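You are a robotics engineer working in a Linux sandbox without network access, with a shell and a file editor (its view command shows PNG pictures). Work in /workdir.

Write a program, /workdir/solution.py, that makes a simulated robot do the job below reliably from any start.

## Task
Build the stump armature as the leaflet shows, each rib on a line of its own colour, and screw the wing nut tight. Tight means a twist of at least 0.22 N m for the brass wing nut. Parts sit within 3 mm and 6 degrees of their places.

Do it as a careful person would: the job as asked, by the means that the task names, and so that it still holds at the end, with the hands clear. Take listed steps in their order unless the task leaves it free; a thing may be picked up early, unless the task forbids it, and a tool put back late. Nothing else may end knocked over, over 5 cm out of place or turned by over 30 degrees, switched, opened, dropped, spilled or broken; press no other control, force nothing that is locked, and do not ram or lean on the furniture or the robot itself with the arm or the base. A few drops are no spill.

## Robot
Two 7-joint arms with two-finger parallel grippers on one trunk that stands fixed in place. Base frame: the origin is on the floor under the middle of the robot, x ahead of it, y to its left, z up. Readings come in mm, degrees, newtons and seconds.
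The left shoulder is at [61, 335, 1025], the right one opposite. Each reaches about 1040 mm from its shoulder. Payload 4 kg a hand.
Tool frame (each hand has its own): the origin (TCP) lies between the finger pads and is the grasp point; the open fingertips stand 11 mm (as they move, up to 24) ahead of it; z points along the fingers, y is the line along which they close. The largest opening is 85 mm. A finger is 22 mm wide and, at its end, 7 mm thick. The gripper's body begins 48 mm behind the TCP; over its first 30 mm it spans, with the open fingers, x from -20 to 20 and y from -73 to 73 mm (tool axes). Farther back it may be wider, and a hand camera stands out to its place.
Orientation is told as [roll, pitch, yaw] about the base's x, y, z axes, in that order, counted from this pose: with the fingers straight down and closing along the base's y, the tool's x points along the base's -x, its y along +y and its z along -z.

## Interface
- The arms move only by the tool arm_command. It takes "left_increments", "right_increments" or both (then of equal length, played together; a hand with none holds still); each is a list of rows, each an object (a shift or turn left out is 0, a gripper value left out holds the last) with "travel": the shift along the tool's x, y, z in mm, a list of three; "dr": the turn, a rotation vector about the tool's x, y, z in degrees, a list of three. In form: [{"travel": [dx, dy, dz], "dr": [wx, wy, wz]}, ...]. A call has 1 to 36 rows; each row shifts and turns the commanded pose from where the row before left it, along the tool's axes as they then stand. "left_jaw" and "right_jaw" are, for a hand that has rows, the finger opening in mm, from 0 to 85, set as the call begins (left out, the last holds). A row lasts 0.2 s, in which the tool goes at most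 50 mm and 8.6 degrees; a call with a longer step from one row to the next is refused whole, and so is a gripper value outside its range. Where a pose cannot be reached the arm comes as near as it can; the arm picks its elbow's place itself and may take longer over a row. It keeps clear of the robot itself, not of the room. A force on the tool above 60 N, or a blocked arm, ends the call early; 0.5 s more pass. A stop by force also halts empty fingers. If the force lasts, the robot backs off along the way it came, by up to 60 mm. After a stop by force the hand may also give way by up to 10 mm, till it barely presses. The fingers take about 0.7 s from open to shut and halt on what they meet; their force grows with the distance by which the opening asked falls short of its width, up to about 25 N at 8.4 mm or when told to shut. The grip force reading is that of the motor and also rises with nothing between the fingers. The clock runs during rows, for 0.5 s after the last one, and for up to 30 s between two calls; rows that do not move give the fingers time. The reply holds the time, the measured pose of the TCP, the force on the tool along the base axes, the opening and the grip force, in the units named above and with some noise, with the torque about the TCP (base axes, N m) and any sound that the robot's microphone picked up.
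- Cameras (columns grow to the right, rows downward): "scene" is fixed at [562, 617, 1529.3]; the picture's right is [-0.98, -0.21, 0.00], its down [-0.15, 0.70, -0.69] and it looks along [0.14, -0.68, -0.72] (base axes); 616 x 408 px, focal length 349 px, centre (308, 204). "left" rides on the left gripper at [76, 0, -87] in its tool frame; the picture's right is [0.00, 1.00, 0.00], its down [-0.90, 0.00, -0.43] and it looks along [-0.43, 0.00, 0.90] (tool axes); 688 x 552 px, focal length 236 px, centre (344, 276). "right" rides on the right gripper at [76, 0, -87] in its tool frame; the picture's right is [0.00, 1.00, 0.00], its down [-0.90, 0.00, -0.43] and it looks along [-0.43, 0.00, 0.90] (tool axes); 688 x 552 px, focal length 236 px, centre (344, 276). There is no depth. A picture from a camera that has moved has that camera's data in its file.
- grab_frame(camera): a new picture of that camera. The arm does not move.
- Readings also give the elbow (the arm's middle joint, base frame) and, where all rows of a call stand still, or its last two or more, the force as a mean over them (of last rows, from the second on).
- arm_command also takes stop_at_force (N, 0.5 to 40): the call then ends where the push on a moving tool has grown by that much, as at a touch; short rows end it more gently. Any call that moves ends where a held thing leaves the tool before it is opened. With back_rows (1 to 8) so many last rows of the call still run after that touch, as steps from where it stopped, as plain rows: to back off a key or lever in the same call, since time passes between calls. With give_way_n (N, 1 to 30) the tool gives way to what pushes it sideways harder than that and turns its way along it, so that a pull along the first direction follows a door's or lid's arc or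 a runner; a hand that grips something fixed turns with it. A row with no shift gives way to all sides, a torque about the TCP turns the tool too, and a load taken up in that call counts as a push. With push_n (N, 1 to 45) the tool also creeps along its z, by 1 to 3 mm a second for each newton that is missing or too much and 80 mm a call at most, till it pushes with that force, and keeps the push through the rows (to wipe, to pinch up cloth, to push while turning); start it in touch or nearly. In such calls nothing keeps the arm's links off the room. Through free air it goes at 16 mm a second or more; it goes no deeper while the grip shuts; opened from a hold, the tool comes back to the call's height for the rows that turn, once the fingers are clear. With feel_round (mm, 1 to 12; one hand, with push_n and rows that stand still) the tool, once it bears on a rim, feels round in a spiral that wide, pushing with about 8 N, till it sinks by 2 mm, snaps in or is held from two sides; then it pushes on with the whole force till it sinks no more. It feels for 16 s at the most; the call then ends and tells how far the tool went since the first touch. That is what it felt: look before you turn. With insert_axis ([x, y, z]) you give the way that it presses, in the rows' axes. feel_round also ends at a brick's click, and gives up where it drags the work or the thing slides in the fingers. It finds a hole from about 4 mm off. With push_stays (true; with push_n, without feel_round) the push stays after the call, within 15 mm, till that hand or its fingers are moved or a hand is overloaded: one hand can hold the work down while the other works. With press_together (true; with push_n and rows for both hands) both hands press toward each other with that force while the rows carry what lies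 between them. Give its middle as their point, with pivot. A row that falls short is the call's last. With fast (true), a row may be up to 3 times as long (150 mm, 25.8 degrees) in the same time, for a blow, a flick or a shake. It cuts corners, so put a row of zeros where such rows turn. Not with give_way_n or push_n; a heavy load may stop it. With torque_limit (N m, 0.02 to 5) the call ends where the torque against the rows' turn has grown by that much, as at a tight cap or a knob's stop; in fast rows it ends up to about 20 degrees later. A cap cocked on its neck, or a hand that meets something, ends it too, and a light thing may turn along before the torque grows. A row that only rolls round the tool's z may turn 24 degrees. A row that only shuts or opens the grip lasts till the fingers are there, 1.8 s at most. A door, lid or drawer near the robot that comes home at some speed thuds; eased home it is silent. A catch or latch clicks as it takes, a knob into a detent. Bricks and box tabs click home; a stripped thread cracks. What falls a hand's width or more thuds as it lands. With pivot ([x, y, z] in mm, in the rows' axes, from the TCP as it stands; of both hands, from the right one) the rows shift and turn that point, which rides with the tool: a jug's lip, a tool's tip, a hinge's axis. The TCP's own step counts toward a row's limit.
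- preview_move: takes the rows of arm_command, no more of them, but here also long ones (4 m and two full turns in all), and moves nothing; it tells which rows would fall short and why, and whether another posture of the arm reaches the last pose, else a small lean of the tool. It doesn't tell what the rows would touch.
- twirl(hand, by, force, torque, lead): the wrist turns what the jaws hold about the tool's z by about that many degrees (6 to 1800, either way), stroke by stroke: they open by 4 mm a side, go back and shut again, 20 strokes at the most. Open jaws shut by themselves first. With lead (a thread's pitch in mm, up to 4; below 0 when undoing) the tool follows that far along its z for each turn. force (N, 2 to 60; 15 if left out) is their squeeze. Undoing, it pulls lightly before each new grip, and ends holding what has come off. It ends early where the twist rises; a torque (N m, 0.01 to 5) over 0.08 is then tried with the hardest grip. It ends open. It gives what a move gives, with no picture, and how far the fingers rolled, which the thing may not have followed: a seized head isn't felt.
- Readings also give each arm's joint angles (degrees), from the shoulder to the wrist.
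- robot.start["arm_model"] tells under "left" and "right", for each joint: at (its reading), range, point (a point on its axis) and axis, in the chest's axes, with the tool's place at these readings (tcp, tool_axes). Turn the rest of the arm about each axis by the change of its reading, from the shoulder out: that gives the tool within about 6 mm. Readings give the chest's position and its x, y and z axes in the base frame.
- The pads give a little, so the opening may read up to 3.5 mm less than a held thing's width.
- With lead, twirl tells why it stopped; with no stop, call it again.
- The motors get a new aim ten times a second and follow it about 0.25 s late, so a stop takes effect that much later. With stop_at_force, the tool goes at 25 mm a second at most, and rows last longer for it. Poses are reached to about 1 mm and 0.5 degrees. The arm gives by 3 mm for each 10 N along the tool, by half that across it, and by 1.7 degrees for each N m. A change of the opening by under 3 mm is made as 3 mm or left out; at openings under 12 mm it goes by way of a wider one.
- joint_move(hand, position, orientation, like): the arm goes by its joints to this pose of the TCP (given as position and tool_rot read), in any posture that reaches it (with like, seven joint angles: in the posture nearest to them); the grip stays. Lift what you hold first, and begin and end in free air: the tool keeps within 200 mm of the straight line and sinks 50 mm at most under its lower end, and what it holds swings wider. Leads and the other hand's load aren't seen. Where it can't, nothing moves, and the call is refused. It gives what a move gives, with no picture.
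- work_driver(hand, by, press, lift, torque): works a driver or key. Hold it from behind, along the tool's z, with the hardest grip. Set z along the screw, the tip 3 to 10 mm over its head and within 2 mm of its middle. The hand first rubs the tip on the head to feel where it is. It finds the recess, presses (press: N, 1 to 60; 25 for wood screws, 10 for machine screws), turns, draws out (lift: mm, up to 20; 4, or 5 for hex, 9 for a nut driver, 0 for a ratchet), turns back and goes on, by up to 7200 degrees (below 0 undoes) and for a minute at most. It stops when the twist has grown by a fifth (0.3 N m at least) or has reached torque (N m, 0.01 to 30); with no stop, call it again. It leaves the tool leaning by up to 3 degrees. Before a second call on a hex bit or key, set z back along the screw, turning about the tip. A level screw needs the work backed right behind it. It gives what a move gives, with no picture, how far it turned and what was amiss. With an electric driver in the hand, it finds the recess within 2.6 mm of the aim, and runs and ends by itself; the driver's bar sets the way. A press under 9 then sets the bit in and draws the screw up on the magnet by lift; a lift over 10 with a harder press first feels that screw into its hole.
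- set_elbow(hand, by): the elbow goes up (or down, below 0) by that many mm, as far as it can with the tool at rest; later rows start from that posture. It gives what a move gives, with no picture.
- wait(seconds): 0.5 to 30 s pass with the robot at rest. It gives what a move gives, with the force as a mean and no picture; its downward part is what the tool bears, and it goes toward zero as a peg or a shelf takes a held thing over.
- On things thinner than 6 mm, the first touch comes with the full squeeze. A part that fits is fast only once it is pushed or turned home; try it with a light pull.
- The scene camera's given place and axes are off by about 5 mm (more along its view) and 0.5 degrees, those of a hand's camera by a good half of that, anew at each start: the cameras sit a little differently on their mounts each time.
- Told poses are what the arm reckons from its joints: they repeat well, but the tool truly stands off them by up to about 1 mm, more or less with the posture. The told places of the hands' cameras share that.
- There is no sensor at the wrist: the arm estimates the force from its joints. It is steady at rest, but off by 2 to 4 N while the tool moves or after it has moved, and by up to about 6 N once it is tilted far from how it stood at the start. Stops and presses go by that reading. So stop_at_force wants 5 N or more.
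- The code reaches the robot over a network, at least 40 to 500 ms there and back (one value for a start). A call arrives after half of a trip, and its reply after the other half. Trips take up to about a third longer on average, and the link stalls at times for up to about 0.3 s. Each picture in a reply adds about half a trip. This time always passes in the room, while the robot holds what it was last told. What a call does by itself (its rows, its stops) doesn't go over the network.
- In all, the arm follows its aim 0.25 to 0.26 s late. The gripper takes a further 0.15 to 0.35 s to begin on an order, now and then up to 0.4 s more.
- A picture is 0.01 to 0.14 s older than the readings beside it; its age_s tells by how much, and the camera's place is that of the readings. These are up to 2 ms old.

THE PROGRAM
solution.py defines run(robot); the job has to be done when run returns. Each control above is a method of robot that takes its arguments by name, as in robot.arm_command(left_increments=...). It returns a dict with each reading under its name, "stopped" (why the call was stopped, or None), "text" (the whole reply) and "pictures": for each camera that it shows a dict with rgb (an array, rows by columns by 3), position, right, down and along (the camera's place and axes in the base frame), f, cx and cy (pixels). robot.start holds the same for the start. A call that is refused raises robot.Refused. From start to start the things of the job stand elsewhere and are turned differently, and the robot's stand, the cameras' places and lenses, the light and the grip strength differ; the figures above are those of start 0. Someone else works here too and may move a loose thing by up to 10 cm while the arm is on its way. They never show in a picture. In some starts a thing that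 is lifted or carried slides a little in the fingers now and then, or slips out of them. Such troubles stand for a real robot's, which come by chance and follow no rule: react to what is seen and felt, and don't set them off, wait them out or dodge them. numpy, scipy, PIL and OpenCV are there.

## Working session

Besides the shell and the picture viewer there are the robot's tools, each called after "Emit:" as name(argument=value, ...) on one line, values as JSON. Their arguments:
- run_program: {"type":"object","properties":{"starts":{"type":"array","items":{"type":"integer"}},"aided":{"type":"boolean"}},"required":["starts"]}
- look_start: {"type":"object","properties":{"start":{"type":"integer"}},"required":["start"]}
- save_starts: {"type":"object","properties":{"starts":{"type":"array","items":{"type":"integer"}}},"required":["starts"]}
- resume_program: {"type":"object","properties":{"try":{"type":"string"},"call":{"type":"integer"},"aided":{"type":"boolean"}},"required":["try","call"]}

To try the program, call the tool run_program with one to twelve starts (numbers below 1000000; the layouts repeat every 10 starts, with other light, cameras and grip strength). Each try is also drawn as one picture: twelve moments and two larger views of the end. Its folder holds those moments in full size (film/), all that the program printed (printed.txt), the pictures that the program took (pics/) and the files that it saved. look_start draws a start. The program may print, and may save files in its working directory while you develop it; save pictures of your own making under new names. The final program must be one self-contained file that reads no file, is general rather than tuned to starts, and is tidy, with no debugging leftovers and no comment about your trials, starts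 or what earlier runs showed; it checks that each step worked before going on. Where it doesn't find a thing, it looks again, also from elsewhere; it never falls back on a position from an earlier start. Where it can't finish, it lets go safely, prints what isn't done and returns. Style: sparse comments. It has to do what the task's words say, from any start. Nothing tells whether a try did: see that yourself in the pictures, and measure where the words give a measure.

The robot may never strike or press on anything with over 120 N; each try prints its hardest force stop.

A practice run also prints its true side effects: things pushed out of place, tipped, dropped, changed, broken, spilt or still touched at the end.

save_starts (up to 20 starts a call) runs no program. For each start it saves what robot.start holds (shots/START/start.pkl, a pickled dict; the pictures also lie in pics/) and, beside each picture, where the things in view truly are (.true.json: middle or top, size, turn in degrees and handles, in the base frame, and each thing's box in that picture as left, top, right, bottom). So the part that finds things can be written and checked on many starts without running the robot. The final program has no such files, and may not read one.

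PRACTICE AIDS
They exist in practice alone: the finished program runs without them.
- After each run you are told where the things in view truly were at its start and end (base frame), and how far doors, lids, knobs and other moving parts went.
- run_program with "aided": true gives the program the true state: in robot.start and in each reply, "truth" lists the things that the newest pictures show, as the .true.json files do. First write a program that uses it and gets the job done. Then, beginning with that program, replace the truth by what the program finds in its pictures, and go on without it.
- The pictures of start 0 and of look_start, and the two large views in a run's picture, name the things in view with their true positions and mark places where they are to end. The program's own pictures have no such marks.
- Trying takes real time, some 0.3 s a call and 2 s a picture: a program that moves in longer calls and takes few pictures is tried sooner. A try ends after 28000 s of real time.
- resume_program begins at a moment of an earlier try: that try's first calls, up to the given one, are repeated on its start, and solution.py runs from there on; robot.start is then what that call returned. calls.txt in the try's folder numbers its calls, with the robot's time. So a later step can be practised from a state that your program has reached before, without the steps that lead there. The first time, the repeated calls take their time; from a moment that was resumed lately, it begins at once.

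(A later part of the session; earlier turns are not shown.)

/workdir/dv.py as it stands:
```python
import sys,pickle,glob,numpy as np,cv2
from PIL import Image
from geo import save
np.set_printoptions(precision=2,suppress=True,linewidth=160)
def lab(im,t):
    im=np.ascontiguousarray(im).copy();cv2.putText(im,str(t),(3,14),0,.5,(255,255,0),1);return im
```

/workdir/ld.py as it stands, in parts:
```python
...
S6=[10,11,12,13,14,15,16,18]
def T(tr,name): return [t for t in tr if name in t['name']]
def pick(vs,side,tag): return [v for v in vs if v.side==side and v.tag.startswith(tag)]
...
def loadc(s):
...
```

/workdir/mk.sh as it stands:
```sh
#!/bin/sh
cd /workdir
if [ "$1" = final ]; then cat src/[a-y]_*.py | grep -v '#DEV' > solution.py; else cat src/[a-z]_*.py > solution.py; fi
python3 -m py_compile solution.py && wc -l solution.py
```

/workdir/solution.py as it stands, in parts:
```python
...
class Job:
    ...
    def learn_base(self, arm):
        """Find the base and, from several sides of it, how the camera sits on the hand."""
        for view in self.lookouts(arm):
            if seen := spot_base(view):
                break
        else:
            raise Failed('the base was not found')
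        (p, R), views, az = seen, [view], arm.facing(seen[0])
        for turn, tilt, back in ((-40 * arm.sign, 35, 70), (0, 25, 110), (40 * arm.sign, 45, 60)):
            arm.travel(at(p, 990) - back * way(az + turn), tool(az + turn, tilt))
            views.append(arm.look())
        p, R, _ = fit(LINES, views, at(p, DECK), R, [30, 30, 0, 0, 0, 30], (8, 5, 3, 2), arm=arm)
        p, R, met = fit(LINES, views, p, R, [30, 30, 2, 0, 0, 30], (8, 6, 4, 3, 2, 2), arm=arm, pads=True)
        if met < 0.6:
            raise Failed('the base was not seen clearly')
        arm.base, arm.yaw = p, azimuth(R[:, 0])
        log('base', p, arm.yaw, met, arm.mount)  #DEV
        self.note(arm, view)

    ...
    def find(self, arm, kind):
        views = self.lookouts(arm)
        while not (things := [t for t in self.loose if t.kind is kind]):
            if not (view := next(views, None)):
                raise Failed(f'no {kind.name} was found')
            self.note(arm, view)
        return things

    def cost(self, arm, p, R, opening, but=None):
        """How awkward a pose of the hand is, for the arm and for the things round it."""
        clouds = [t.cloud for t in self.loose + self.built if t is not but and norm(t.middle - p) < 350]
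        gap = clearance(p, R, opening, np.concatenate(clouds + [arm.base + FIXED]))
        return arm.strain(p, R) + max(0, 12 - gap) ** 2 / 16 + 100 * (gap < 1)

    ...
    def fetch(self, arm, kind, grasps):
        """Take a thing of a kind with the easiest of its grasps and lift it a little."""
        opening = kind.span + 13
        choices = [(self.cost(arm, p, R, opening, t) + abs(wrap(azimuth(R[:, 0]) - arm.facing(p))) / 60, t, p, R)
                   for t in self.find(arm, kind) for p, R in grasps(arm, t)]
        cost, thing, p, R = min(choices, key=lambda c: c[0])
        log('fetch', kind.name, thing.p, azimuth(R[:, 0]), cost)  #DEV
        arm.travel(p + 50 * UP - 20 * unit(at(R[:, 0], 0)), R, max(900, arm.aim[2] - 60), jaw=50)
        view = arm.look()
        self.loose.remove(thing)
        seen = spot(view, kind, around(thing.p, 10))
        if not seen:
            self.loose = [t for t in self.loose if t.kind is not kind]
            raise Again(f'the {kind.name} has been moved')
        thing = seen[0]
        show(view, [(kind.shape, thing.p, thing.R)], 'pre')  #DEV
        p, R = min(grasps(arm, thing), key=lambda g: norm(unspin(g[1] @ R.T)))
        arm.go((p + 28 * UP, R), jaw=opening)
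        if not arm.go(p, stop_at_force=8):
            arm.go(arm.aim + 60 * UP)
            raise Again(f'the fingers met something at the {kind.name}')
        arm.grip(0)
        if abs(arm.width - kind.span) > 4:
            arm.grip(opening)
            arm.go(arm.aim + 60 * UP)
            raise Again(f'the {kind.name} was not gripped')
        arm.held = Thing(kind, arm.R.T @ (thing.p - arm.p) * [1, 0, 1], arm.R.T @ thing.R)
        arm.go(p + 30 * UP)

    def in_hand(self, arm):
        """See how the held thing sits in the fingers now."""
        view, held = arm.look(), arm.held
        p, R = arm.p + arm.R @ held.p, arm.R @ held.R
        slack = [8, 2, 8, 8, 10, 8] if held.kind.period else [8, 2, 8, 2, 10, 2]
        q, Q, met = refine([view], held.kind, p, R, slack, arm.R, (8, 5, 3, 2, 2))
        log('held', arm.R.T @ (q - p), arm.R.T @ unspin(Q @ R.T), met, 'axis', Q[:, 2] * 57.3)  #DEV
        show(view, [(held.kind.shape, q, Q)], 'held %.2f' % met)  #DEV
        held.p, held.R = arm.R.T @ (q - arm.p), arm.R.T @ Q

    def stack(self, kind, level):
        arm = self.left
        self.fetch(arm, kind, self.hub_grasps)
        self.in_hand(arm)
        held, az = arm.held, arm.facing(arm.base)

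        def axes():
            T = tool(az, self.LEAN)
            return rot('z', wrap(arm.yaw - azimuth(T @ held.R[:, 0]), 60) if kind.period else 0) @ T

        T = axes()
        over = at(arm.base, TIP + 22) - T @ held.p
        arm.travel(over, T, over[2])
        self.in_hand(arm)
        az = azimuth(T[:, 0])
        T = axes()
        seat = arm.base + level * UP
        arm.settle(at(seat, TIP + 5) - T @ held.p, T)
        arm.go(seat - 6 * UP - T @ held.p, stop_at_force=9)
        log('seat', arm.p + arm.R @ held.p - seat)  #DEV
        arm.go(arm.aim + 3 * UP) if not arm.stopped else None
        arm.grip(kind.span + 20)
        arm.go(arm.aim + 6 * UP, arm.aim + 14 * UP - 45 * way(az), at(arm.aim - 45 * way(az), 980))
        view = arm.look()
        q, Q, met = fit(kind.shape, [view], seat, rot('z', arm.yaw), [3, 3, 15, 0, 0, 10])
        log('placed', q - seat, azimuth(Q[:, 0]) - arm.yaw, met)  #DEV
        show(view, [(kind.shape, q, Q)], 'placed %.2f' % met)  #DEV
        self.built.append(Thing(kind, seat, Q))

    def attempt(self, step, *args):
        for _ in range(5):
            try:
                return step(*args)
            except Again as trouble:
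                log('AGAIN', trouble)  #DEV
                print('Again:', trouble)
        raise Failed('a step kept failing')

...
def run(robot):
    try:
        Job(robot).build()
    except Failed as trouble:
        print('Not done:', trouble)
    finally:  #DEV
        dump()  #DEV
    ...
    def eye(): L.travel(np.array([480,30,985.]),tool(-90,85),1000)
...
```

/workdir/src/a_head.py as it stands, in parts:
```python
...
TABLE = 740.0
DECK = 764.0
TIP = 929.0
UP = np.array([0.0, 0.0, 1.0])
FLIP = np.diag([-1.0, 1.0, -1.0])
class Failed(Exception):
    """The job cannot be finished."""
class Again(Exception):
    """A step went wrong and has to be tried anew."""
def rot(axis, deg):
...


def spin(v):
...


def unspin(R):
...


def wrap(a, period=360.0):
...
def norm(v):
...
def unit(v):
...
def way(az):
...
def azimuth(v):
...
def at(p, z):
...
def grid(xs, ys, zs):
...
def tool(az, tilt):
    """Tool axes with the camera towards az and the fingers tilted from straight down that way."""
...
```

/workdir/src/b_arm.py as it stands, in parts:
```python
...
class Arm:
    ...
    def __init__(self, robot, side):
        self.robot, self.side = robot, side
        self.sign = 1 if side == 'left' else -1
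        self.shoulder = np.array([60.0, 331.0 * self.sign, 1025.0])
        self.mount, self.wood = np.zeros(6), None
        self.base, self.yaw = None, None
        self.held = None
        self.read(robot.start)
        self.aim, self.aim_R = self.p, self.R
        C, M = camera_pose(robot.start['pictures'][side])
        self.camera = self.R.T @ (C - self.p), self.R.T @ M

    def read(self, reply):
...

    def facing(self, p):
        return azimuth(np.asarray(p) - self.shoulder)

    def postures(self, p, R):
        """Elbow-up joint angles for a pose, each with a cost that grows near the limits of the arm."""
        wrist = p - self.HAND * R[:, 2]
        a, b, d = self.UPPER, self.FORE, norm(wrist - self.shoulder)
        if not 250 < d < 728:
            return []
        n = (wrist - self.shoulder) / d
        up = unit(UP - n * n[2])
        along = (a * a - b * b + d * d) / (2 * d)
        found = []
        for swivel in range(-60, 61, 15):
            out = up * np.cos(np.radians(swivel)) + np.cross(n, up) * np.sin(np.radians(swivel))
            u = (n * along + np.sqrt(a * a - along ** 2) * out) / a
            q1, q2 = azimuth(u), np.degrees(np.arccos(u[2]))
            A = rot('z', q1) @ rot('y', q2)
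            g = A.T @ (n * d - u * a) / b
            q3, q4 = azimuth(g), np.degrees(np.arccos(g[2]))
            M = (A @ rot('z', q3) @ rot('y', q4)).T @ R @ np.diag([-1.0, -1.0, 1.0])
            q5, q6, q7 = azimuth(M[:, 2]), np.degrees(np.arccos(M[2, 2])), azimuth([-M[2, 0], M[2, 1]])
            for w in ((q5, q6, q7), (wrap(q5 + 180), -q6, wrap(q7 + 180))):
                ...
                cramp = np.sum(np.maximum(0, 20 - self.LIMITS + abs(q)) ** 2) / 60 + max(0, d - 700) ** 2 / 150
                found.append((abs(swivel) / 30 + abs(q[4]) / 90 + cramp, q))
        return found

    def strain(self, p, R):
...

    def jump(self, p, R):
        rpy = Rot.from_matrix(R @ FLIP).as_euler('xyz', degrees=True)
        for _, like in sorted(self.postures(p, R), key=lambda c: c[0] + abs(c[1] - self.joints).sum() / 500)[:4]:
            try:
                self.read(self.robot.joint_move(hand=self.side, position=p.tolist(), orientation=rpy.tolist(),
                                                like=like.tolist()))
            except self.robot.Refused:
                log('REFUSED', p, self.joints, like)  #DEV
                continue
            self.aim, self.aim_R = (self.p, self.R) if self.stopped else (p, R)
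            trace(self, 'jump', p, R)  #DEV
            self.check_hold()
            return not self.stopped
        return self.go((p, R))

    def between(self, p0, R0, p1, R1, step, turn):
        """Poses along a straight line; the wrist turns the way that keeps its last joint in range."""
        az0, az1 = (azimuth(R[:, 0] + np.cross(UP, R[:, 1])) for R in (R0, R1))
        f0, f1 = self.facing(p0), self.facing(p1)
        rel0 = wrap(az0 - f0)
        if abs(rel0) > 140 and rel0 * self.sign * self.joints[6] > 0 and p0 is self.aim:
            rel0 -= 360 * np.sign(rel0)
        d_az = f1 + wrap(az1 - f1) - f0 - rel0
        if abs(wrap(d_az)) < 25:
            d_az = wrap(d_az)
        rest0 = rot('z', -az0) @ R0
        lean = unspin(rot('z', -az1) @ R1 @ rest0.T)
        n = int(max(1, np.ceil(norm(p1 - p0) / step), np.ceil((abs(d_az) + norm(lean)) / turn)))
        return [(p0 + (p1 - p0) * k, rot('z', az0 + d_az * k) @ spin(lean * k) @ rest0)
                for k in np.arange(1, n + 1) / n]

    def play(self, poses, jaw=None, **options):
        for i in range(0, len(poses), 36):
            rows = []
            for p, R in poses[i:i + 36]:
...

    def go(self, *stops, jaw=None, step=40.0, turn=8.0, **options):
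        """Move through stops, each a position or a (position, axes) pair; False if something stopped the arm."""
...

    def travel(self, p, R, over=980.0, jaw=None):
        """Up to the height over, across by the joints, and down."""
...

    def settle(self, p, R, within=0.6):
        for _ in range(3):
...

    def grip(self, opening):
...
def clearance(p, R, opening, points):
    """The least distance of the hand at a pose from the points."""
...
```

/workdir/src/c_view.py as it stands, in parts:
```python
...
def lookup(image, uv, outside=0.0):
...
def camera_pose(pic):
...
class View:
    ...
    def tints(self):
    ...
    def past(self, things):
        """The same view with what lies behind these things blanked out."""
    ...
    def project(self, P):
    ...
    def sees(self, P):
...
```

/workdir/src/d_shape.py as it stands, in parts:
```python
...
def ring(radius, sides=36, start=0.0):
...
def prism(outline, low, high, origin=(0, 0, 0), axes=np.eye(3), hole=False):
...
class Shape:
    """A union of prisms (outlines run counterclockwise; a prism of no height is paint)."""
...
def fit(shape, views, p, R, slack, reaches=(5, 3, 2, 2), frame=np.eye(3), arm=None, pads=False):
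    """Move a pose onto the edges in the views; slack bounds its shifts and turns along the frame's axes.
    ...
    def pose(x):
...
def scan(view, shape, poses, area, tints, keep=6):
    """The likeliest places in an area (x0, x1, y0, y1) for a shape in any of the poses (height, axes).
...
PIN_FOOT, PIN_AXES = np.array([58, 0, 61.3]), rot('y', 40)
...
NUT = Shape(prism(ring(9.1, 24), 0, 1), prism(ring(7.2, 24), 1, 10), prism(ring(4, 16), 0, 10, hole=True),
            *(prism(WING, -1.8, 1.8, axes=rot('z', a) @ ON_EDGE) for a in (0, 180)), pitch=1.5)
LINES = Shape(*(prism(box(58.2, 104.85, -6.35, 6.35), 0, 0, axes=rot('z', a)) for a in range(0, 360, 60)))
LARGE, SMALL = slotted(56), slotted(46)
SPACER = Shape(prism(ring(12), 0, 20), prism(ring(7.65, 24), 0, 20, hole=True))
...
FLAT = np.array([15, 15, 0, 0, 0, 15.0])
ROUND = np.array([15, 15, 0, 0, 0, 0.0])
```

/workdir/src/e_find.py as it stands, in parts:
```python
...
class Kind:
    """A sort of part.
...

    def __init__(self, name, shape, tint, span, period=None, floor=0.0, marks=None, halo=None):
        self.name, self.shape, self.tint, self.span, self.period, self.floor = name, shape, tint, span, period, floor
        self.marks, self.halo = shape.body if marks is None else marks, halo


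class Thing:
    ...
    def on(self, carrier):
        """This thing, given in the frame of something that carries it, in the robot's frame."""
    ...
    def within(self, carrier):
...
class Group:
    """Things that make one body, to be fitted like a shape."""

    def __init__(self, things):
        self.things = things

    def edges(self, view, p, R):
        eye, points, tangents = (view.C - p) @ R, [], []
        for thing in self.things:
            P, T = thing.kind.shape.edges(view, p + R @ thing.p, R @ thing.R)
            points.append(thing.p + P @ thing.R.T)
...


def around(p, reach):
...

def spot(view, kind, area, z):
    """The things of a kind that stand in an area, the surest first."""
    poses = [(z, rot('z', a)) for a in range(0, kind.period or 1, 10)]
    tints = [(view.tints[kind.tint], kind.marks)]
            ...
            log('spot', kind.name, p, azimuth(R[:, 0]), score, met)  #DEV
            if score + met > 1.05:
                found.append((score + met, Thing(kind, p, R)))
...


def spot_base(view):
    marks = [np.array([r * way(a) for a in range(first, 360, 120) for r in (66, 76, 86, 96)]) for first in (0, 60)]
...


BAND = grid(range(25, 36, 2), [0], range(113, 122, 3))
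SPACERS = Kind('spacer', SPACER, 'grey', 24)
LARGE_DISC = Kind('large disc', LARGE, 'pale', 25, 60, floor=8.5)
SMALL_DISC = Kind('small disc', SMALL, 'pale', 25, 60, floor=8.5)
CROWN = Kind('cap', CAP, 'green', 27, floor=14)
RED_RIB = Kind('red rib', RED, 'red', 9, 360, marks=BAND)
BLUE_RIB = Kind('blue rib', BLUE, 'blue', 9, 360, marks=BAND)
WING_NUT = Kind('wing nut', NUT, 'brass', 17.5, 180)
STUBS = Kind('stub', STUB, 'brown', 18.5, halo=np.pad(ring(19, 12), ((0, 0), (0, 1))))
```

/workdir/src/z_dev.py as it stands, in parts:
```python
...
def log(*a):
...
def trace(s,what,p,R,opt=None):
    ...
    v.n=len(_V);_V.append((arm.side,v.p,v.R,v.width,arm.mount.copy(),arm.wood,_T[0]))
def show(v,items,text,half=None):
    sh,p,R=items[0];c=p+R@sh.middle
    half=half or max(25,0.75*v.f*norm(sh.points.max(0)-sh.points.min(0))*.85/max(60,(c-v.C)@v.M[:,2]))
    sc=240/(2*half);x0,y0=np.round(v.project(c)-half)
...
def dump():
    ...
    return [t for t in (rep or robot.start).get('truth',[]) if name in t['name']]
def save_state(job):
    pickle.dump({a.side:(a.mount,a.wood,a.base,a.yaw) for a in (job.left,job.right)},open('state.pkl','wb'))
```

```bash
cd /workdir; cat > t17.py <<'E'
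from ld import *
import time
for s in S6:
    vs,tr,arms=loadc(s)
    for tag in ('survey','rack'):
      v=pick(vs,'right',tag)[0];t=time.time()
      def row(yaw): return [(k,*hit) for k in (RED_RIB,BLUE_RIB) for hit in scan(v,k.shape,[(746,rot('z',yaw))],(560,900,-620,-200),[(v.tints[k.tint],k.marks)],3)]
      rows={a:row(a) for a in range(0,360,10)}
      best=sorted(rows,key=lambda a:-sum(h[1] for h in rows[a]))[:4]
      t1=time.time()-t
      print(s,tag[:4],T(tr,'red')[0]['yaw'],'%.1fs'%t1,[(a,round(float(sum(h[1] for h in rows[a])),2),round(sum(fit(k.shape,[v],p,R,FLAT,(4,3,2))[2] for k,_,p,R in rows[a]),2)) for a in best])
E
python3 t17.py
```

```text
10 surv -1.0 1.9s [(0, 2.55, 4.93), (180, 2.11, 3.66), (10, 1.88, 3.73), (170, 1.78, 3.36)]
10 rack -1.0 2.3s [(0, 2.96, 5.2), (90, 2.44, 4.15), (270, 2.35, 3.9), (180, 2.03, 4.11)]
11 surv -4.0 1.7s [(0, 2.19, 4.72), (170, 2.02, 3.54), (350, 2.01, 4.39), (180, 1.96, 3.6)]
11 rack -4.0 2.0s [(0, 2.56, 4.87), (350, 2.15, 4.71), (80, 1.96, 2.21), (180, 1.94, 3.58)]
12 surv -1.0 1.7s [(0, 2.54, 4.53), (180, 1.97, 3.2), (170, 1.94, 2.79), (350, 1.89, 3.46)]
12 rack -1.0 2.1s [(0, 2.94, 4.66), (180, 2.15, 3.7), (350, 2.06, 4.33), (10, 1.87, 3.16)]
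13 surv 1.0 1.7s [(0, 2.53, 4.74), (180, 1.91, 3.26), (10, 1.81, 3.44), (170, 1.78, 3.0)]
13 rack 1.0 2.3s [(0, 2.73, 5.05), (180, 2.06, 3.88), (10, 1.94, 3.94), (350, 1.92, 3.54)]
14 surv -7.0 1.6s [(350, 2.44, 4.49), (170, 2.19, 3.55), (0, 1.81, 3.75), (200, 1.78, 2.65)]
14 rack -7.0 2.2s [(350, 2.46, 4.8), (0, 2.14, 4.18), (170, 1.95, 3.76), (80, 1.76, 3.78)]
15 surv -1.0 1.6s [(0, 2.29, 4.25), (180, 1.91, 3.02), (10, 1.81, 2.98), (190, 1.68, 2.56)]
15 rack -1.0 2.1s [(0, 2.81, 4.61), (350, 2.07, 3.76), (180, 1.96, 3.32), (170, 1.83, 2.79)]
16 surv -11.0 1.5s [(350, 2.41, 4.59), (170, 2.12, 3.19), (160, 1.94, 3.26), (180, 1.79, 2.69)]
16 rack -11.0 2.3s [(350, 2.66, 4.98), (170, 2.04, 3.53), (0, 1.98, 3.57), (340, 1.86, 4.35)]
18 surv 3.0 1.8s [(0, 2.39, 4.66), (10, 1.98, 4.74), (190, 1.8, 3.17), (180, 1.78, 2.9)]
18 rack 3.0 2.4s [(0, 2.69, 4.91), (180, 2.02, 3.92), (10, 2.01, 4.17), (350, 1.77, 3.45)]
```

```bash
cd /workdir; python3 - <<'E'
def sub(f,a,b):
    s=open(f).read(); assert a in s,(f,a); open(f,'w').write(s.replace(a,b))
sub('src/a_head.py',"DECK = 764.0\n","RACK = 746.0\nDECK = 764.0\n")
f='src/e_find.py'
sub(f,"marks=None, halo=None):","marks=None, halo=None, sure=1.15):")
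sub(f,"self.marks, self.halo = shape.body if marks is None else marks, halo","self.marks, self.halo, self.sure = shape.body if marks is None else marks, halo, sure")
sub(f,"def spot(view, kind, area, z):","def spot(view, kind, area, z, yaws=None):")
sub(f,"for a in range(0, kind.period or 1, 10)]","for a in yaws or range(0, kind.period or 1, 10)]")
sub(f,"score + met > 1.05","score + met > kind.sure")
sub(f,"'brass', 17.5, 180)","'brass', 17.5, 180, sure=0.9)")
sub(f,"def spot_base(view):",'''def spot_rack(view, area):
    """The ribs in their rack, where all are turned alike."""
    def row(yaw):
        return [(kind, *hit) for kind in RIBS
                for hit in scan(view, kind.shape, [(RACK, rot('z', yaw))], area, [(view.tints[kind.tint], BAND)], 3)]

    rows = sorted(map(row, range(0, 360, 10)), key=lambda hits: -sum(hit[1] for hit in hits))[:3]
    rows = [[(kind, score, *fit(kind.shape, [view], p, R, FLAT)) for kind, score, p, R in hits] for hits in rows]
    best = max(rows, key=lambda hits: sum(hit[1] + hit[4] for hit in hits))
    log('rack', *[(np.round(h[2]).tolist(), round(h[1] + h[4], 2)) for h in best])  #DEV
    return [Thing(kind, p, R) for kind, score, p, R, met in best if score + met > 0.9]


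def spot_base(view):''')
sub(f,"WING_NUT = ","RIBS = RED_RIB, BLUE_RIB\nWING_NUT = ")
open(f,'a').write('')
s=open(f).read().rstrip()+'''
BASE, POST = Kind('base', LINES, None, 0), Kind('rod', ROD, None, 0)
BOARD = np.array([r * way(a) for r in (70, 90, 108) for a in range(0, 360, 4)])


'''
open(f,'w').write(s)
sub('src/d_shape.py',"LARGE, SMALL =","ROD = Shape(prism(ring(6.9, 6, 30), 0, 145), prism(ring(3, 16), 145, 164))\nLARGE, SMALL =")
sub('src/d_shape.py',"ROUND = np.array([15, 15, 0, 0, 0, 0.0])\n","")
f='src/b_arm.py'
s=open(f).read()
i=s.index("    def facing(");j=s.index("    def postures")
s=s[:i]+'''    def facing(self, p):
        return azimuth(np.asarray(p) - self.shoulder)

    def bearing(self, az, p):
        """An azimuth at p, unwrapped to the range through which the wrist can turn."""
        middle = self.facing(p) + 10 * self.sign
        return middle + wrap(az - middle)

    def eased(self, p, R):
        """The pose, leaning towards the shoulder by as much as the reach asks."""
        leans = (spin(a * way(self.facing(p) - 90)) @ R for a in range(0, 45, 3))
        return p, next((Q for Q in leans if norm(p - self.HAND * Q[:, 2] - self.shoulder) < 712), R)

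    def holding(self, thing):
        """The pose of the hand that puts what it holds there."""
        R = thing.R @ self.held.R.T
        return thing.p - R @ self.held.p, R

'''+s[j:]
s=s.replace('''                found.append((abs(swivel) / 30 + abs(q[4]) / 90 + cramp, q))''','''                if self.side == 'right':
                    cramp += min(30, max(0, 25 - q[5])) ** 2 / 60
                found.append((abs(swivel) / 30 + abs(q[4]) / 90 + cramp, q))''')
i=s.index("    def jump(");j=s.index("    def play(")
s=s[:i]+'''    def jump(self, p, R):
        rpy = Rot.from_matrix(R @ FLIP).as_euler('xyz', degrees=True).tolist()
        for _, like in sorted(self.postures(p, R), key=lambda c: c[0] + abs(c[1] - self.joints).sum() / 500)[:4]:
            if norm(self.p - p) < 4 and abs(like - self.joints).max() < 35:
                return
            try:
                self.read(self.robot.joint_move(hand=self.side, position=p.tolist(), orientation=rpy,
                                                like=like.tolist()))
            except self.robot.Refused:
                log('REFUSED', p, self.joints, like)  #DEV
                continue
            self.aim, self.aim_R = (self.p, self.R) if self.stopped else (p, R)
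            trace(self, 'jump', p, R)  #DEV
            return
        self.go((p, R))

    def between(self, p0, R0, p1, R1, step, turn):
        """Poses along a straight line; the wrist turns the way that keeps its last joint in range."""
        az0, az1 = (self.bearing(azimuth(R[:, 0] + np.cross(UP, R[:, 1])), p) for p, R in ((p0, R0), (p1, R1)))
        off = az0 - self.facing(p0)
        if p0 is self.aim and abs(off) > 140 and off * self.sign * self.joints[6] > 0:
            az0 -= 360 * np.sign(off)
        d_az = wrap(az1 - az0) if abs(wrap(az1 - az0)) < 25 else az1 - az0
        rest0 = rot('z', -az0) @ R0
        lean = unspin(rot('z', -az1) @ R1 @ rest0.T)
        n = int(max(1, np.ceil(norm(p1 - p0) / step), np.ceil((abs(d_az) + norm(lean)) / turn)))
        return [(p0 + (p1 - p0) * k, rot('z', az0 + d_az * k) @ spin(lean * k) @ rest0)
                for k in np.arange(1, n + 1) / n]

'''+s[j:]
i=s.index("    def travel(");j=s.index("    def settle(")
s=s[:i]+'''    def travel(self, p, R, over=990.0, jaw=None):
        """Up to the height over, across, and down."""
        stops = [self.eased(at(self.aim, over), self.aim_R)] * int(self.aim[2] < over - 5)
        stops += [self.eased(at(p, over), R)] * int(p[2] < over - 5)
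        return self.go(*stops * (norm(at(p - self.aim, 0)) > 25), (p, R), jaw=jaw)

    def probe(self, p, force, fine=12.0):
        """Go straight towards p, slowly at the end, and stop at a touch; True if there was one."""
        R, near = self.aim_R, p + min(fine, norm(self.aim - p)) * unit(self.aim - p)
        poses = self.between(self.aim, R, near, R, 40, 8) + self.between(near, R, p, R, 2.5, 8)
        return not self.play(poses, stop_at_force=force)

    def feel(self, axis, push, wide):
        """Feel round for a hole along an axis, and push into it."""
        self.play([(self.aim, self.aim_R)] * 3, push_n=push, feel_round=wide, insert_axis=(self.R.T @ axis).tolist())

'''+s[j:]
open(f,'w').write(s)
E
cat > src/j_job.py <<'E'
# ---------------------------------------------------------------- what is where

class Bench:
    """The two arms, and what they have seen: the base, the parts built on it and those that lie loose."""

    LOOKOUTS = {'left': [(620, 220, 10), (780, 240, 35), (620, 40, 25)],
                'right': [(560, -340, 10), (680, -410, 20), (620, -150, 25)]}
    AREAS = {'left': (505, 1000, -20, 470), 'right': (505, 900, -620, -200)}
    KINDS = {'left': (SPACERS, LARGE_DISC, SMALL_DISC, CROWN), 'right': (WING_NUT, STUBS, *RIBS)}

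    def __init__(self, robot):
        self.robot = robot
        self.left, self.right = Arm(robot, 'left'), Arm(robot, 'right')
        self.base, self.rack, self.loose = None, np.empty((0, 3)), []
        self.built = [Thing(kind, np.zeros(3), np.eye(3)) for kind in (BASE, POST)]

    def park(self, arm):
        p, R = np.array([500.0, 380 * arm.sign, 1060]), tool(0, 10)
        if arm.aim[2] < 1040:
            arm.go(arm.eased(at(arm.aim, 1060), arm.aim_R))
        if self.base and norm(at(arm.aim - self.base.p, 0)) < 250:
            arm.go((arm.aim + p) / 2)
        arm.jump(p, R)

    def lookouts(self, arm):
        for x, y, tilt in self.LOOKOUTS[arm.side]:
            arm.travel(np.array([x, y, 1000.0]), tool(0, tilt), jaw=85)
            yield arm.look()

    def learn_base(self, arm):
        """Find the base and, from several sides of it, how the camera sits on the hand."""
        for view in self.lookouts(arm):
            if seen := spot_base(view):
                break
        else:
            raise Failed('the base was not found')
        (p, R), views, az = seen, [view], arm.facing(seen[0])
        for turn, tilt, back in ((-40 * arm.sign, 35, 70), (0, 25, 110), (40 * arm.sign, 45, 60)):
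            arm.travel(at(p, 990) - back * way(az + turn), tool(az + turn, tilt))
            views.append(arm.look())
        p, R, _ = fit(LINES, views, at(p, DECK), R, [30, 30, 0, 0, 0, 30], (8, 5, 3, 2), arm=arm)
        p, R, met = fit(LINES, views, p, R, [30, 30, 2, 0, 0, 30], (8, 6, 4, 3, 2, 2), arm=arm, pads=True)
        if met < 0.6:
            raise Failed('the base was not seen clearly')
        self.base = Thing(BASE, p, R)
        log('base', p, self.base.yaw, met, arm.mount)  #DEV
        self.note(arm, view, self.KINDS[arm.side])

    def sight(self, arm, view):
        """Measure anew where the base stands; False if the view doesn't show it."""
        view, body = view.past([arm.held.on(arm)] if arm.held else []), Group(self.built)
        p, R, met = fit(body, [view], at(self.base.p, DECK), self.base.R, [12, 12, 1.5, 0, 0, 10], (6, 4, 3, 2, 2))
        if met < 0.5 and (seen := spot_base(view)):
            R = rot('z', self.base.yaw + wrap(azimuth(seen[1][:, 0]) - self.base.yaw, 120))
            p, R, met = fit(body, [view], at(seen[0], DECK), R, [12, 12, 1.5, 0, 0, 10], (6, 4, 3, 2, 2))
        log('sight', p, p - self.base.p, wrap(azimuth(R[:, 0]) - self.base.yaw), met)  #DEV
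        show(view, [(body, p, R)], 'sight %.2f' % met, centre=p + 70 * UP, size=260)  #DEV
        if met >= 0.5:
            self.base = Thing(BASE, p, R)
        return met >= 0.5

    def overlook(self, arm):
        """Look at the armature from above."""
        az = arm.facing(self.base.p)
        tilt = 55 if arm is self.left else 25
        for turn, back, z in ((0, 57, 985), (-25 * arm.sign, 130, 1030), (25 * arm.sign, 100, 1030)):
            arm.travel(at(self.base.p, z + 90 * bool(arm.held)) - back * way(az + turn), tool(az + turn, tilt), z,
                       jaw=None if arm.held else 70)
            view = arm.look()
            if self.sight(arm, view):
                return view
        raise Failed('the base was lost from sight')

    def note(self, arm, view, kinds):
        """Bring the list of loose things of these kinds up to date with a view."""
        area = self.AREAS[arm.side]
        seen = [thing for kind in kinds if kind not in RIBS for thing in spot(view, kind, area, TABLE)]
        if set(kinds) & set(RIBS) and (ribs := spot_rack(view, area)):
            seen += ribs
            slot = grid(range(-14, 96, 9), range(-24, 25, 8), [20])
            self.rack = np.concatenate([self.rack] + [rib.p + slot @ rib.R.T for rib in ribs])
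        self.loose = seen + [old for old in self.loose if all(norm(old.middle - new.middle) > 15 for new in seen)
                             and not (old.kind in kinds and view.sees(old.cloud).all())]

    def find(self, arm, kind):
        views = self.lookouts(arm)
        while not (things := [t for t in self.loose if t.kind is kind]):
            if not (view := next(views, None)):
                raise Failed(f'no {kind.name} was found')
            self.note(arm, view, [kind])
        return things

    def obstacles(self, near, but=None):
        things = [t for t in self.loose if t is not but] + [t.on(self.base) for t in self.built[1:]]
        cloud = np.concatenate([t.cloud for t in things] + [self.base.p + BOARD, self.rack])
        return cloud[np.linalg.norm(cloud - near, axis=1) < 260]

    def cost(self, arm, p, R, opening, obstacles):
        """How awkward a pose of the hand is, for the arm and for the things round it."""
        gap = clearance(p, R, opening, obstacles)
        return arm.strain(p, R) + max(0, 12 - gap) ** 2 / 16 + 100 * (gap < 1)


# ---------------------------------------------------------------- taking and carrying

class Handler(Bench):
    def choose(self, arm, kind, grasps):
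        """The easiest of the grasps of any loose thing of a kind, as its cost, the thing and the hand's pose."""
        choices = []
        for thing in self.find(arm, kind):
            obstacles = self.obstacles(thing.p, thing)
            for p, R in grasps(thing):
                off = abs(wrap(azimuth(R[:, 0]) - arm.facing(p)))
                cost = self.cost(arm, p, R, kind.span + 13, obstacles) + off / 60 + norm(p - self.base.p) / 15
                choices.append((cost, thing, p, R))
        return min(choices, key=lambda c: c[0])

    def fetch(self, arm, kind, grasps):
        """Look closely at a thing of a kind, and take it."""
        cost, thing, p, R = self.choose(arm, kind, grasps)
        log('fetch', kind.name, thing.p, azimuth(R[:, 0]), cost)  #DEV
        look = p + 38 * UP - 22 * R[:, 2]
        arm.travel(at(look, max(look[2], 915)), R, 975, jaw=50)
        if norm(at(p - self.base.p, 0)) > 190:
            arm.jump(at(look, max(look[2], 915)), R)
        arm.go((look, R))
        view = arm.look()
        self.loose.remove(thing)
        seen = spot(view, kind, around(thing.p, 10), thing.p[2], [thing.yaw] if kind in RIBS else None)
        if not seen:
            self.loose = [t for t in self.loose if t.kind is not kind]
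            raise Again(f'the {kind.name} has been moved')
        thing = seen[0]
        show(view, [(kind.shape, thing.p, thing.R)], 'pre')  #DEV
        self.take(arm, thing, *min(grasps(thing), key=lambda g: norm(unspin(g[1] @ R.T))))

    def take(self, arm, thing, p, R):
        kind, opening = thing.kind, thing.kind.span + 13
        arm.go(*[(at(p, arm.aim[2]), R)] * (norm(at(p - arm.aim, 0)) > 24), (p + 30 * UP, R), jaw=opening)
        blocked = not arm.go(p, stop_at_force=8)
        if not blocked:
            arm.grip(0)
        if blocked or abs(arm.width - kind.span) > 4:
            arm.grip(opening)
            arm.go(arm.aim + 60 * UP)
            raise Again(f'the {kind.name} was not gripped')
        arm.held = thing.within(arm)
        arm.held.p[1] = 0
        if kind.period:
            arm.held.R = spin(np.cross(arm.held.R @ self.grip_line(arm.held), [0, 1, 0]) * 57.3) @ arm.held.R

    @staticmethod
    def grip_line(held):
        """The line across a held thing, in its own frame, along which the fingers have squared it."""
        return way(90 + held.kind.period % 180 * round((azimuth(held.R[1]) - 90) / 60)) if held.kind.period == 60 \
            else way(90) * np.sign(held.R[1, 1])

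    def in_hand(self, arm, view):
        """See how the held thing sits in the fingers now; returns how far it has slid."""
        kind, was = arm.held.kind, arm.held.on(arm)
        slack = [8, 2, 8, 2, 10, 2]
        fits = []
        for drop in (0, 6, 12, 18):
            p, R, met = fit(kind.shape, [view], was.p - drop * UP, was.R, slack, (6, 4, 3, 2, 2), arm.R)
            tint = lookup(view.tints[kind.tint], view.project(p + kind.marks @ R.T)).mean()
            fits.append((met + 0.5 * tint + 0.05 * (drop == 0), met, p, R))
        _, met, p, R = max(fits, key=lambda f: f[0])
        now = Thing(kind, p, R)
        log('held', kind.name, was.R.T @ (p - was.p), was.R.T @ unspin(R @ was.R.T), met, [round(f[0], 2) for f in fits])  #DEV
        show(view, [(kind.shape, p, R)], 'held %.2f' % met, centre=arm.p, size=110)  #DEV
        slid = norm(now.middle - was.middle)
        if kind not in RIBS or slid > 4:
            arm.held = now.within(arm)
        return slid

    def circle(self, arm, p, R, radial):
        """Carry round the armature, at the height of the pose, to that pose; radial: the hand turns along."""
        centre, stops = at(self.base.p, p[2]), [arm.eased(at(arm.aim, p[2]), arm.aim_R)]
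        first, last = (arm.bearing(azimuth(q - centre), centre) for q in (arm.aim, p))
        ribs = [t.on(self.base).yaw for t in self.built if t.kind in RIBS]
        for a in np.linspace(first, last, int(abs(last - first) / 8) + 2)[:-1]:
            passing = min([abs(wrap(a - yaw)) for yaw in ribs] + [90])
            radius = max(norm(p - centre), np.interp(passing, [16, 45], [138, 100]) if radial else 140)
            stops.append(arm.eased(centre + radius * way(a), rot('z', (a - last) * radial) @ R))
        arm.go(*stops, arm.eased(p, R), turn=8.4)


# ---------------------------------------------------------------- the steps

class Job(Handler):
    LEAN = 55

    def hub_grasps(self, thing):
        for az in np.arange(30, 390, 60) + thing.yaw if thing.kind.period else np.arange(0, 360, 10):
            if abs(wrap(az - self.left.facing(thing.p))) < 95:
                yield thing.p + (thing.kind.floor + 24) * UP - 12 * way(az), tool(az, self.LEAN)

    def over_rod(self, arm, R):
        """Bring the held thing low to the side of the base, then up and over the tip of the rod."""
        def place(z):
            held = Thing(arm.held.kind, np.zeros(3), R @ arm.held.R)
            yaw = held.yaw + (wrap(self.base.yaw - held.yaw, 60) if held.kind.period == 60 else 0)
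            upright = spin(np.cross(held.R[:, 2], UP) * 57.3) @ rot('z', yaw - held.yaw) @ held.R
            return arm.holding(Thing(held.kind, at(self.base.p, z), upright))

        p, Q = place(TIP + 20)
        aside, low = p + [0, 150 * arm.sign, 0], arm.aim[2] + 55
        arm.go(at(arm.aim, low), (at(aside, low), Q), aside)
        view = arm.look()
        self.in_hand(arm, view)
        if not self.sight(arm, view):
            self.overlook(arm)
        arm.go(place(TIP + 20))
        self.in_hand(arm, arm.look())
        arm.settle(*place(TIP + 5))

    def confirm(self, arm, part, slack):
        """Where a part that was just built in is seen to be, in the frame of the base; None if it isn't there."""
        self.built.append(part)
        view, due = self.overlook(arm), part.on(self.base)
        body = Group([t.within(part) for t in self.built], shown=[len(self.built) - 1])
        p, R, met = fit(body, [view], due.p, due.R, slack, (5, 3, 2, 2), due.R)
        self.built.pop()
        log('placed', part.kind.name, due.R.T @ (p - due.p), due.R.T @ unspin(R @ due.R.T), met)  #DEV
        show(view, [(body, p, R)], 'placed %.2f' % met, centre=due.middle, size=120)  #DEV
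        return Thing(part.kind, p, R).within(self.base) if met > 0.45 else None

    def stack(self, kind, level):
        arm, az = self.left, self.left.facing(self.base.p)
        self.fetch(arm, kind, self.hub_grasps)
        self.over_rod(arm, tool(az, self.LEAN))
        for _ in range(4):
            arm.probe(arm.aim - (arm.held.on(arm).p[2] - DECK - level + 8) * UP, 12, 16)
            short = arm.held.on(arm).p[2] - DECK - level
            log('seat', short, arm.held.on(arm).p - self.base.p)  #DEV
            if short < 2.5:
                break
            arm.feel(-UP, 12, 5)
        else:
            raise Failed(f'the {kind.name} did not go down the rod')
        arm.grip(kind.span + 20)
        arm.go(arm.aim + 6 * UP, arm.aim + 14 * UP - 45 * way(az))
        part = Thing(kind, level * UP, np.eye(3))
        seen = self.confirm(arm, part, [2, 2, 0, 0, 0, 10 * bool(kind.period)])
        if not seen:
            raise Failed(f'the {kind.name} is not on the rod')
        self.built.append(Thing(kind, part.p, seen.R))

    def rib_grasps(self, rib):
        yield rib.p + rib.R @ [38, 0, 111], tool(rib.yaw, 12)

    def slide_in(self, kind, line):
        arm = self.right
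        discs = [t.yaw for t in self.built if t.kind.period == 60]
        line += np.mean(wrap(np.array(discs), 60))

        def rib(r, z, lead=0.0):
            return arm.holding(Thing(kind, r * way(line) + z * UP, rot('z', line) @ rot('y', lead)).on(self.base))

        self.fetch(arm, kind, self.rib_grasps)
        self.circle(arm, *rib(62, 46), radial=True)
        self.in_hand(arm, arm.look())
        arm.go(rib(60, 14))
        if not arm.probe(rib(60, -7)[0], 6):
            raise Failed('the rib did not meet the base')
        height = arm.held.on(arm).p[2] - self.base.p[2]
        log('deck', height)  #DEV
        arm.settle(*rib(56, height + 1.3, 0.7))
        arm.probe(rib(21, height + 1.3, 0.7)[0], 7, 16)
        log('in', arm.held.on(arm).within(self.base).p @ rot('z', line))  #DEV
        arm.grip(22)
        arm.go(arm.aim + 50 * UP)
        seen = self.confirm(arm, Thing(kind, 24 * way(line), rot('z', line)), [8, 3, 0, 1, 3, 3])
        if not seen:
            raise Failed('the rib is not in its slots')
        self.built.append(seen)

    def nut_grasps(self, nut):
        for az in (nut.yaw, nut.yaw + 180):
            yield nut.p + 26.3 * UP, tool(az, 0)

    def screw_on(self):
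        arm = self.right
        self.fetch(arm, WING_NUT, self.nut_grasps)
        az = arm.facing(self.base.p)
        self.over_rod(arm, tool(az, 0))
        arm.probe(arm.aim - 16 * UP, 5)
        log('nut down', arm.held.on(arm).p - self.base.p)  #DEV
        show(arm.look(), [(NUT, arm.held.on(arm).p, arm.held.on(arm).R)], 'nut')  #DEV

        def roll(by, still=0):
            return [(arm.aim, arm.aim_R @ rot('z', a)) for a in [0] * still + list(np.linspace(0, by, 9)[1:])]

        arm.play(roll(-90), push_n=4)
        for stroke in range(30):
            tight = not arm.play(roll(180, 4 * (stroke > 0)), 0, push_n=4, torque_limit=0.3)
            log('stroke', stroke, arm.p, arm.reply['right_torque'], arm.width)  #DEV
            if stroke % 4 == 0 or tight: show(arm.look(), [(ROD, self.base.p, self.base.R)], 'turn', centre=arm.p, size=80)  #DEV
            if tight:
                break
            arm.held = None
            arm.play(roll(-180, 4), 52)
        arm.grip(45)
        arm.go(arm.aim + 30 * UP)
        seen = self.confirm(arm, Thing(WING_NUT, 152.5 * UP, rot('z', azimuth(arm.R[:, 0]) - self.base.yaw)), [2, 2, 6, 0, 0, 30])
        if seen:
            self.built.append(seen)

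    def push_on(self, rib):
        arm = self.right
        seat = Thing(STUBS, PIN_FOOT, PIN_AXES).on(rib.on(self.base))
        axis, obstacles = seat.R[:, 2], self.obstacles(seat.p)

        def grasps(tilt, stub, turns=range(0, 360, 15)):
            for turn in turns:
                R = stub.R @ tool(turn, tilt)
                yield stub.p + 32 * stub.R[:, 2] - 10 * R[:, 2], R

        def best(tilt):
            cost, p, R = min(((self.cost(arm, p, R, 30, obstacles) + arm.strain(p + 30 * axis, R), p, R)
                              for p, R in grasps(tilt, seat)), key=lambda c: c[0])
            return cost + self.choose(arm, STUBS, lambda stub: grasps(tilt, stub))[0], tilt, R

        cost, tilt, R = min(map(best, range(0, 61, 10)), key=lambda c: c[0])
        log('stub plan', cost, tilt, azimuth(R[:, 0]), R[:, 2])  #DEV
        self.fetch(arm, STUBS, lambda stub: grasps(tilt, stub))

        def stub(out):
            turned = R @ arm.held.R
            return arm.holding(Thing(STUBS, seat.p + out * axis, spin(np.cross(turned[:, 2], axis) * 57.3) @ turned))

        self.circle(arm, *stub(48), radial=False)
        self.in_hand(arm, arm.look())
        arm.settle(*stub(25))
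        arm.probe(stub(-8)[0], 18, 30)
        log('stub in', arm.held.on(arm).within(seat).p)  #DEV
        if (arm.held.on(arm).p - seat.p) @ axis > 2:
            arm.feel(-axis, 20, 4)
            log('stub in', arm.held.on(arm).within(seat).p)  #DEV
        arm.grip(32)
        arm.go(arm.aim - 40 * arm.aim_R[:, 2])
        seen = self.confirm(arm, seat.within(self.base), [3, 3, 10, 3, 3, 0])
        if seen:
            self.built.append(seen)

    def steps(self):
        for level, disc in ((0, LARGE_DISC), (44, SMALL_DISC), (88, SMALL_DISC)):
            yield self.left, self.stack, SPACERS, level
            yield self.left, self.stack, disc, level + 20
        side = self.right.bearing(-70, self.base.p)
        for kind, first in zip(RIBS, (0, 60)):
            for line in sorted(range(first, 360, 120),
                               key=lambda a: -abs(self.right.bearing(self.base.yaw + a, self.base.p) - side)):
                yield self.right, self.slide_in, kind, line
        yield self.left, self.stack, CROWN, 124
        yield self.right, self.screw_on
        for rib in [t for t in self.built if t.kind is BLUE_RIB]:
            yield self.right, self.push_on, rib

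    def attempt(self, step, *args):
        for _ in range(5):
            try:
                return step(*args)
            except Again as trouble:
                log('AGAIN', trouble)  #DEV
                print('Again:', trouble)
        raise Failed('a step kept failing')

    def build(self):
        if not resume(self):  #DEV
          for arm in (self.left, self.right):
            self.park(arm)
          self.learn_base(self.right)
          self.park(self.right)
          self.learn_base(self.left)
          self.busy = self.left
        for n, (arm, step, *args) in enumerate(self.steps()):
            if skip(self, n): continue  #DEV
            if arm is not self.busy:
                self.park(self.busy)
                self.busy = arm
                self.overlook(arm)
            self.attempt(step, *args)
        self.park(self.busy)


def run(robot):
    try:
        Job(robot).build()
    except Failed as trouble:
        print('Not done:', trouble)
    finally:  #DEV
        dump()  #DEV
E
python3 - <<'E'
def sub(f,a,b):
    s=open(f).read(); assert a in s,(f,a); open(f,'w').write(s.replace(a,b))
f='/workdir/src/e_find.py'
sub(f,'''    """Things that make one body, to be fitted like a shape."""

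    def __init__(self, things):
        self.things = things
''','''    """Things that make one body, to be fitted like a shape; those not shown only hide the others."""

    def __init__(self, things, shown=None):
        self.things, self.shown = things, [things[i] for i in shown] if shown else things
''')
sub(f,'''        for thing in self.things:
            P, T = thing''','''        for thing in self.shown:
            P, T = thing''')
s=open('/workdir/src/z_dev.py').read()
s=s.replace('''def show(v,items,text,half=None):
    sh,p,R=items[0];c=p+R@sh.middle
    half=half or max(25,0.75*v.f*norm(sh.points.max(0)-sh.points.min(0))*.85/max(60,(c-v.C)@v.M[:,2]))''','''def show(v,items,text,centre=None,size=None):
    sh,p,R=items[0];c=p+R@sh.middle if centre is None else centre
    half=min(250,max(25,.5*v.f*(size or 1.27*norm(sh.points.max(0)-sh.points.min(0)))/max(60,(c-v.C)@v.M[:,2])))''')
i=s.index("def save_state")
s=s[:i]+'''_ST={};RESUME=None
def _pk(t): return (t.kind.name,t.p,t.R)
def _up(t): return Thing(next(k for k in globals().values() if isinstance(k,Kind) and k.name==t[0]),t[1],t[2])
def skip(job,n):
    if RESUME and n<RESUME['n']: return True
    _ST[n]=dict(n=n,t=_T[0],arms={a.side:(a.mount,a.wood,a.aim,a.aim_R) for a in (job.left,job.right)},base=_pk(job.base),rack=job.rack,loose=[_pk(t) for t in job.loose],built=[_pk(t) for t in job.built],busy=job.busy.side)
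    pickle.dump(_ST,open('states.pkl','wb'));log('STEP',n)
def resume(job):
    if not RESUME: return False
    for a in (job.left,job.right): a.mount,a.wood=RESUME['arms'][a.side][:2]
    job.base,job.rack,job.loose,job.built,job.busy=_up(RESUME['base']),RESUME['rack'],[_up(t) for t in RESUME['loose']],[_up(t) for t in RESUME['built']],getattr(job,RESUME['busy'])
    return True
'''
open('/workdir/src/z_dev.py','w').write(s)
sub('/workdir/src/b_arm.py','''        C, M = camera_pose(robot.start['pictures'][side])
''','''        C, M = camera_pose((robot.start['pictures'].get(side) or robot.grab_frame(camera=side)['pictures'][side]))
''')
E
./mk.sh
```

```text
1149 solution.py
```

```bash
cd /workdir; cat > ed.py <<'E'
def sub(f,a,b,n=1):
    f='/workdir/src/'+f;s=open(f).read(); assert a in s,(f,a); open(f,'w').write(s.replace(a,b) if n==0 else s.replace(a,b,n))
def cut(f,a,b,new):
    f='/workdir/src/'+f;s=open(f).read();i=s.index(a);j=s.index(b,i) if b else len(s);open(f,'w').write(s[:i]+new+s[j:])
E
python3 - <<'E'
from ed import *
f='j_job.py'
cut(f,"        arm.held = thing.within(arm)","    def in_hand","        arm.held = Thing(kind, arm.R.T @ (thing.p - arm.p) * [1, 0, 1] + R.T @ (thing.p - p) * [0, 1, 0], R.T @ thing.R)\n\n")
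cut(f,"        arm.travel(at(look, max","        arm.go((look, R))","""        hover = arm.eased(at(look, 915 if arm is self.left else 975), R)
        arm.travel(*hover, 975, jaw=50)
        if norm(at(p - self.base.p, 0)) > 190:
            arm.jump(*hover)
""")
sub(f,"[arm.eased(at(arm.aim, p[2]), arm.aim_R)]","[arm.aim + 25 * UP, arm.eased(at(arm.aim, p[2]), arm.aim_R)]")
sub(f,"height + 1.3, 0.7","height + 0.8, 0.4",0)
sub(f,"roll(180, 4 * (stroke > 0))","roll(180, 5 * (stroke > 0))")
sub(f,"roll(-180, 4)","roll(-180, 5)")
sub(f,"45 * way(az))","45 * way(azimuth(arm.R[:, 0])))")
E
./mk.sh; cat > fake.py <<'E'
# crude offline stand-in: catches name errors only
import pyflakes.api,sys
E
python3 -m pyflakes solution.py 2>&1 | head; python3 -c "
import time;t=time.time()
import os;os.chdir('/tmp');exec(open('/workdir/solution.py').read());print(time.time()-t)"
```

```text
1141 solution.py
python3.13: No module named pyflakes
1.6951851844787598
```

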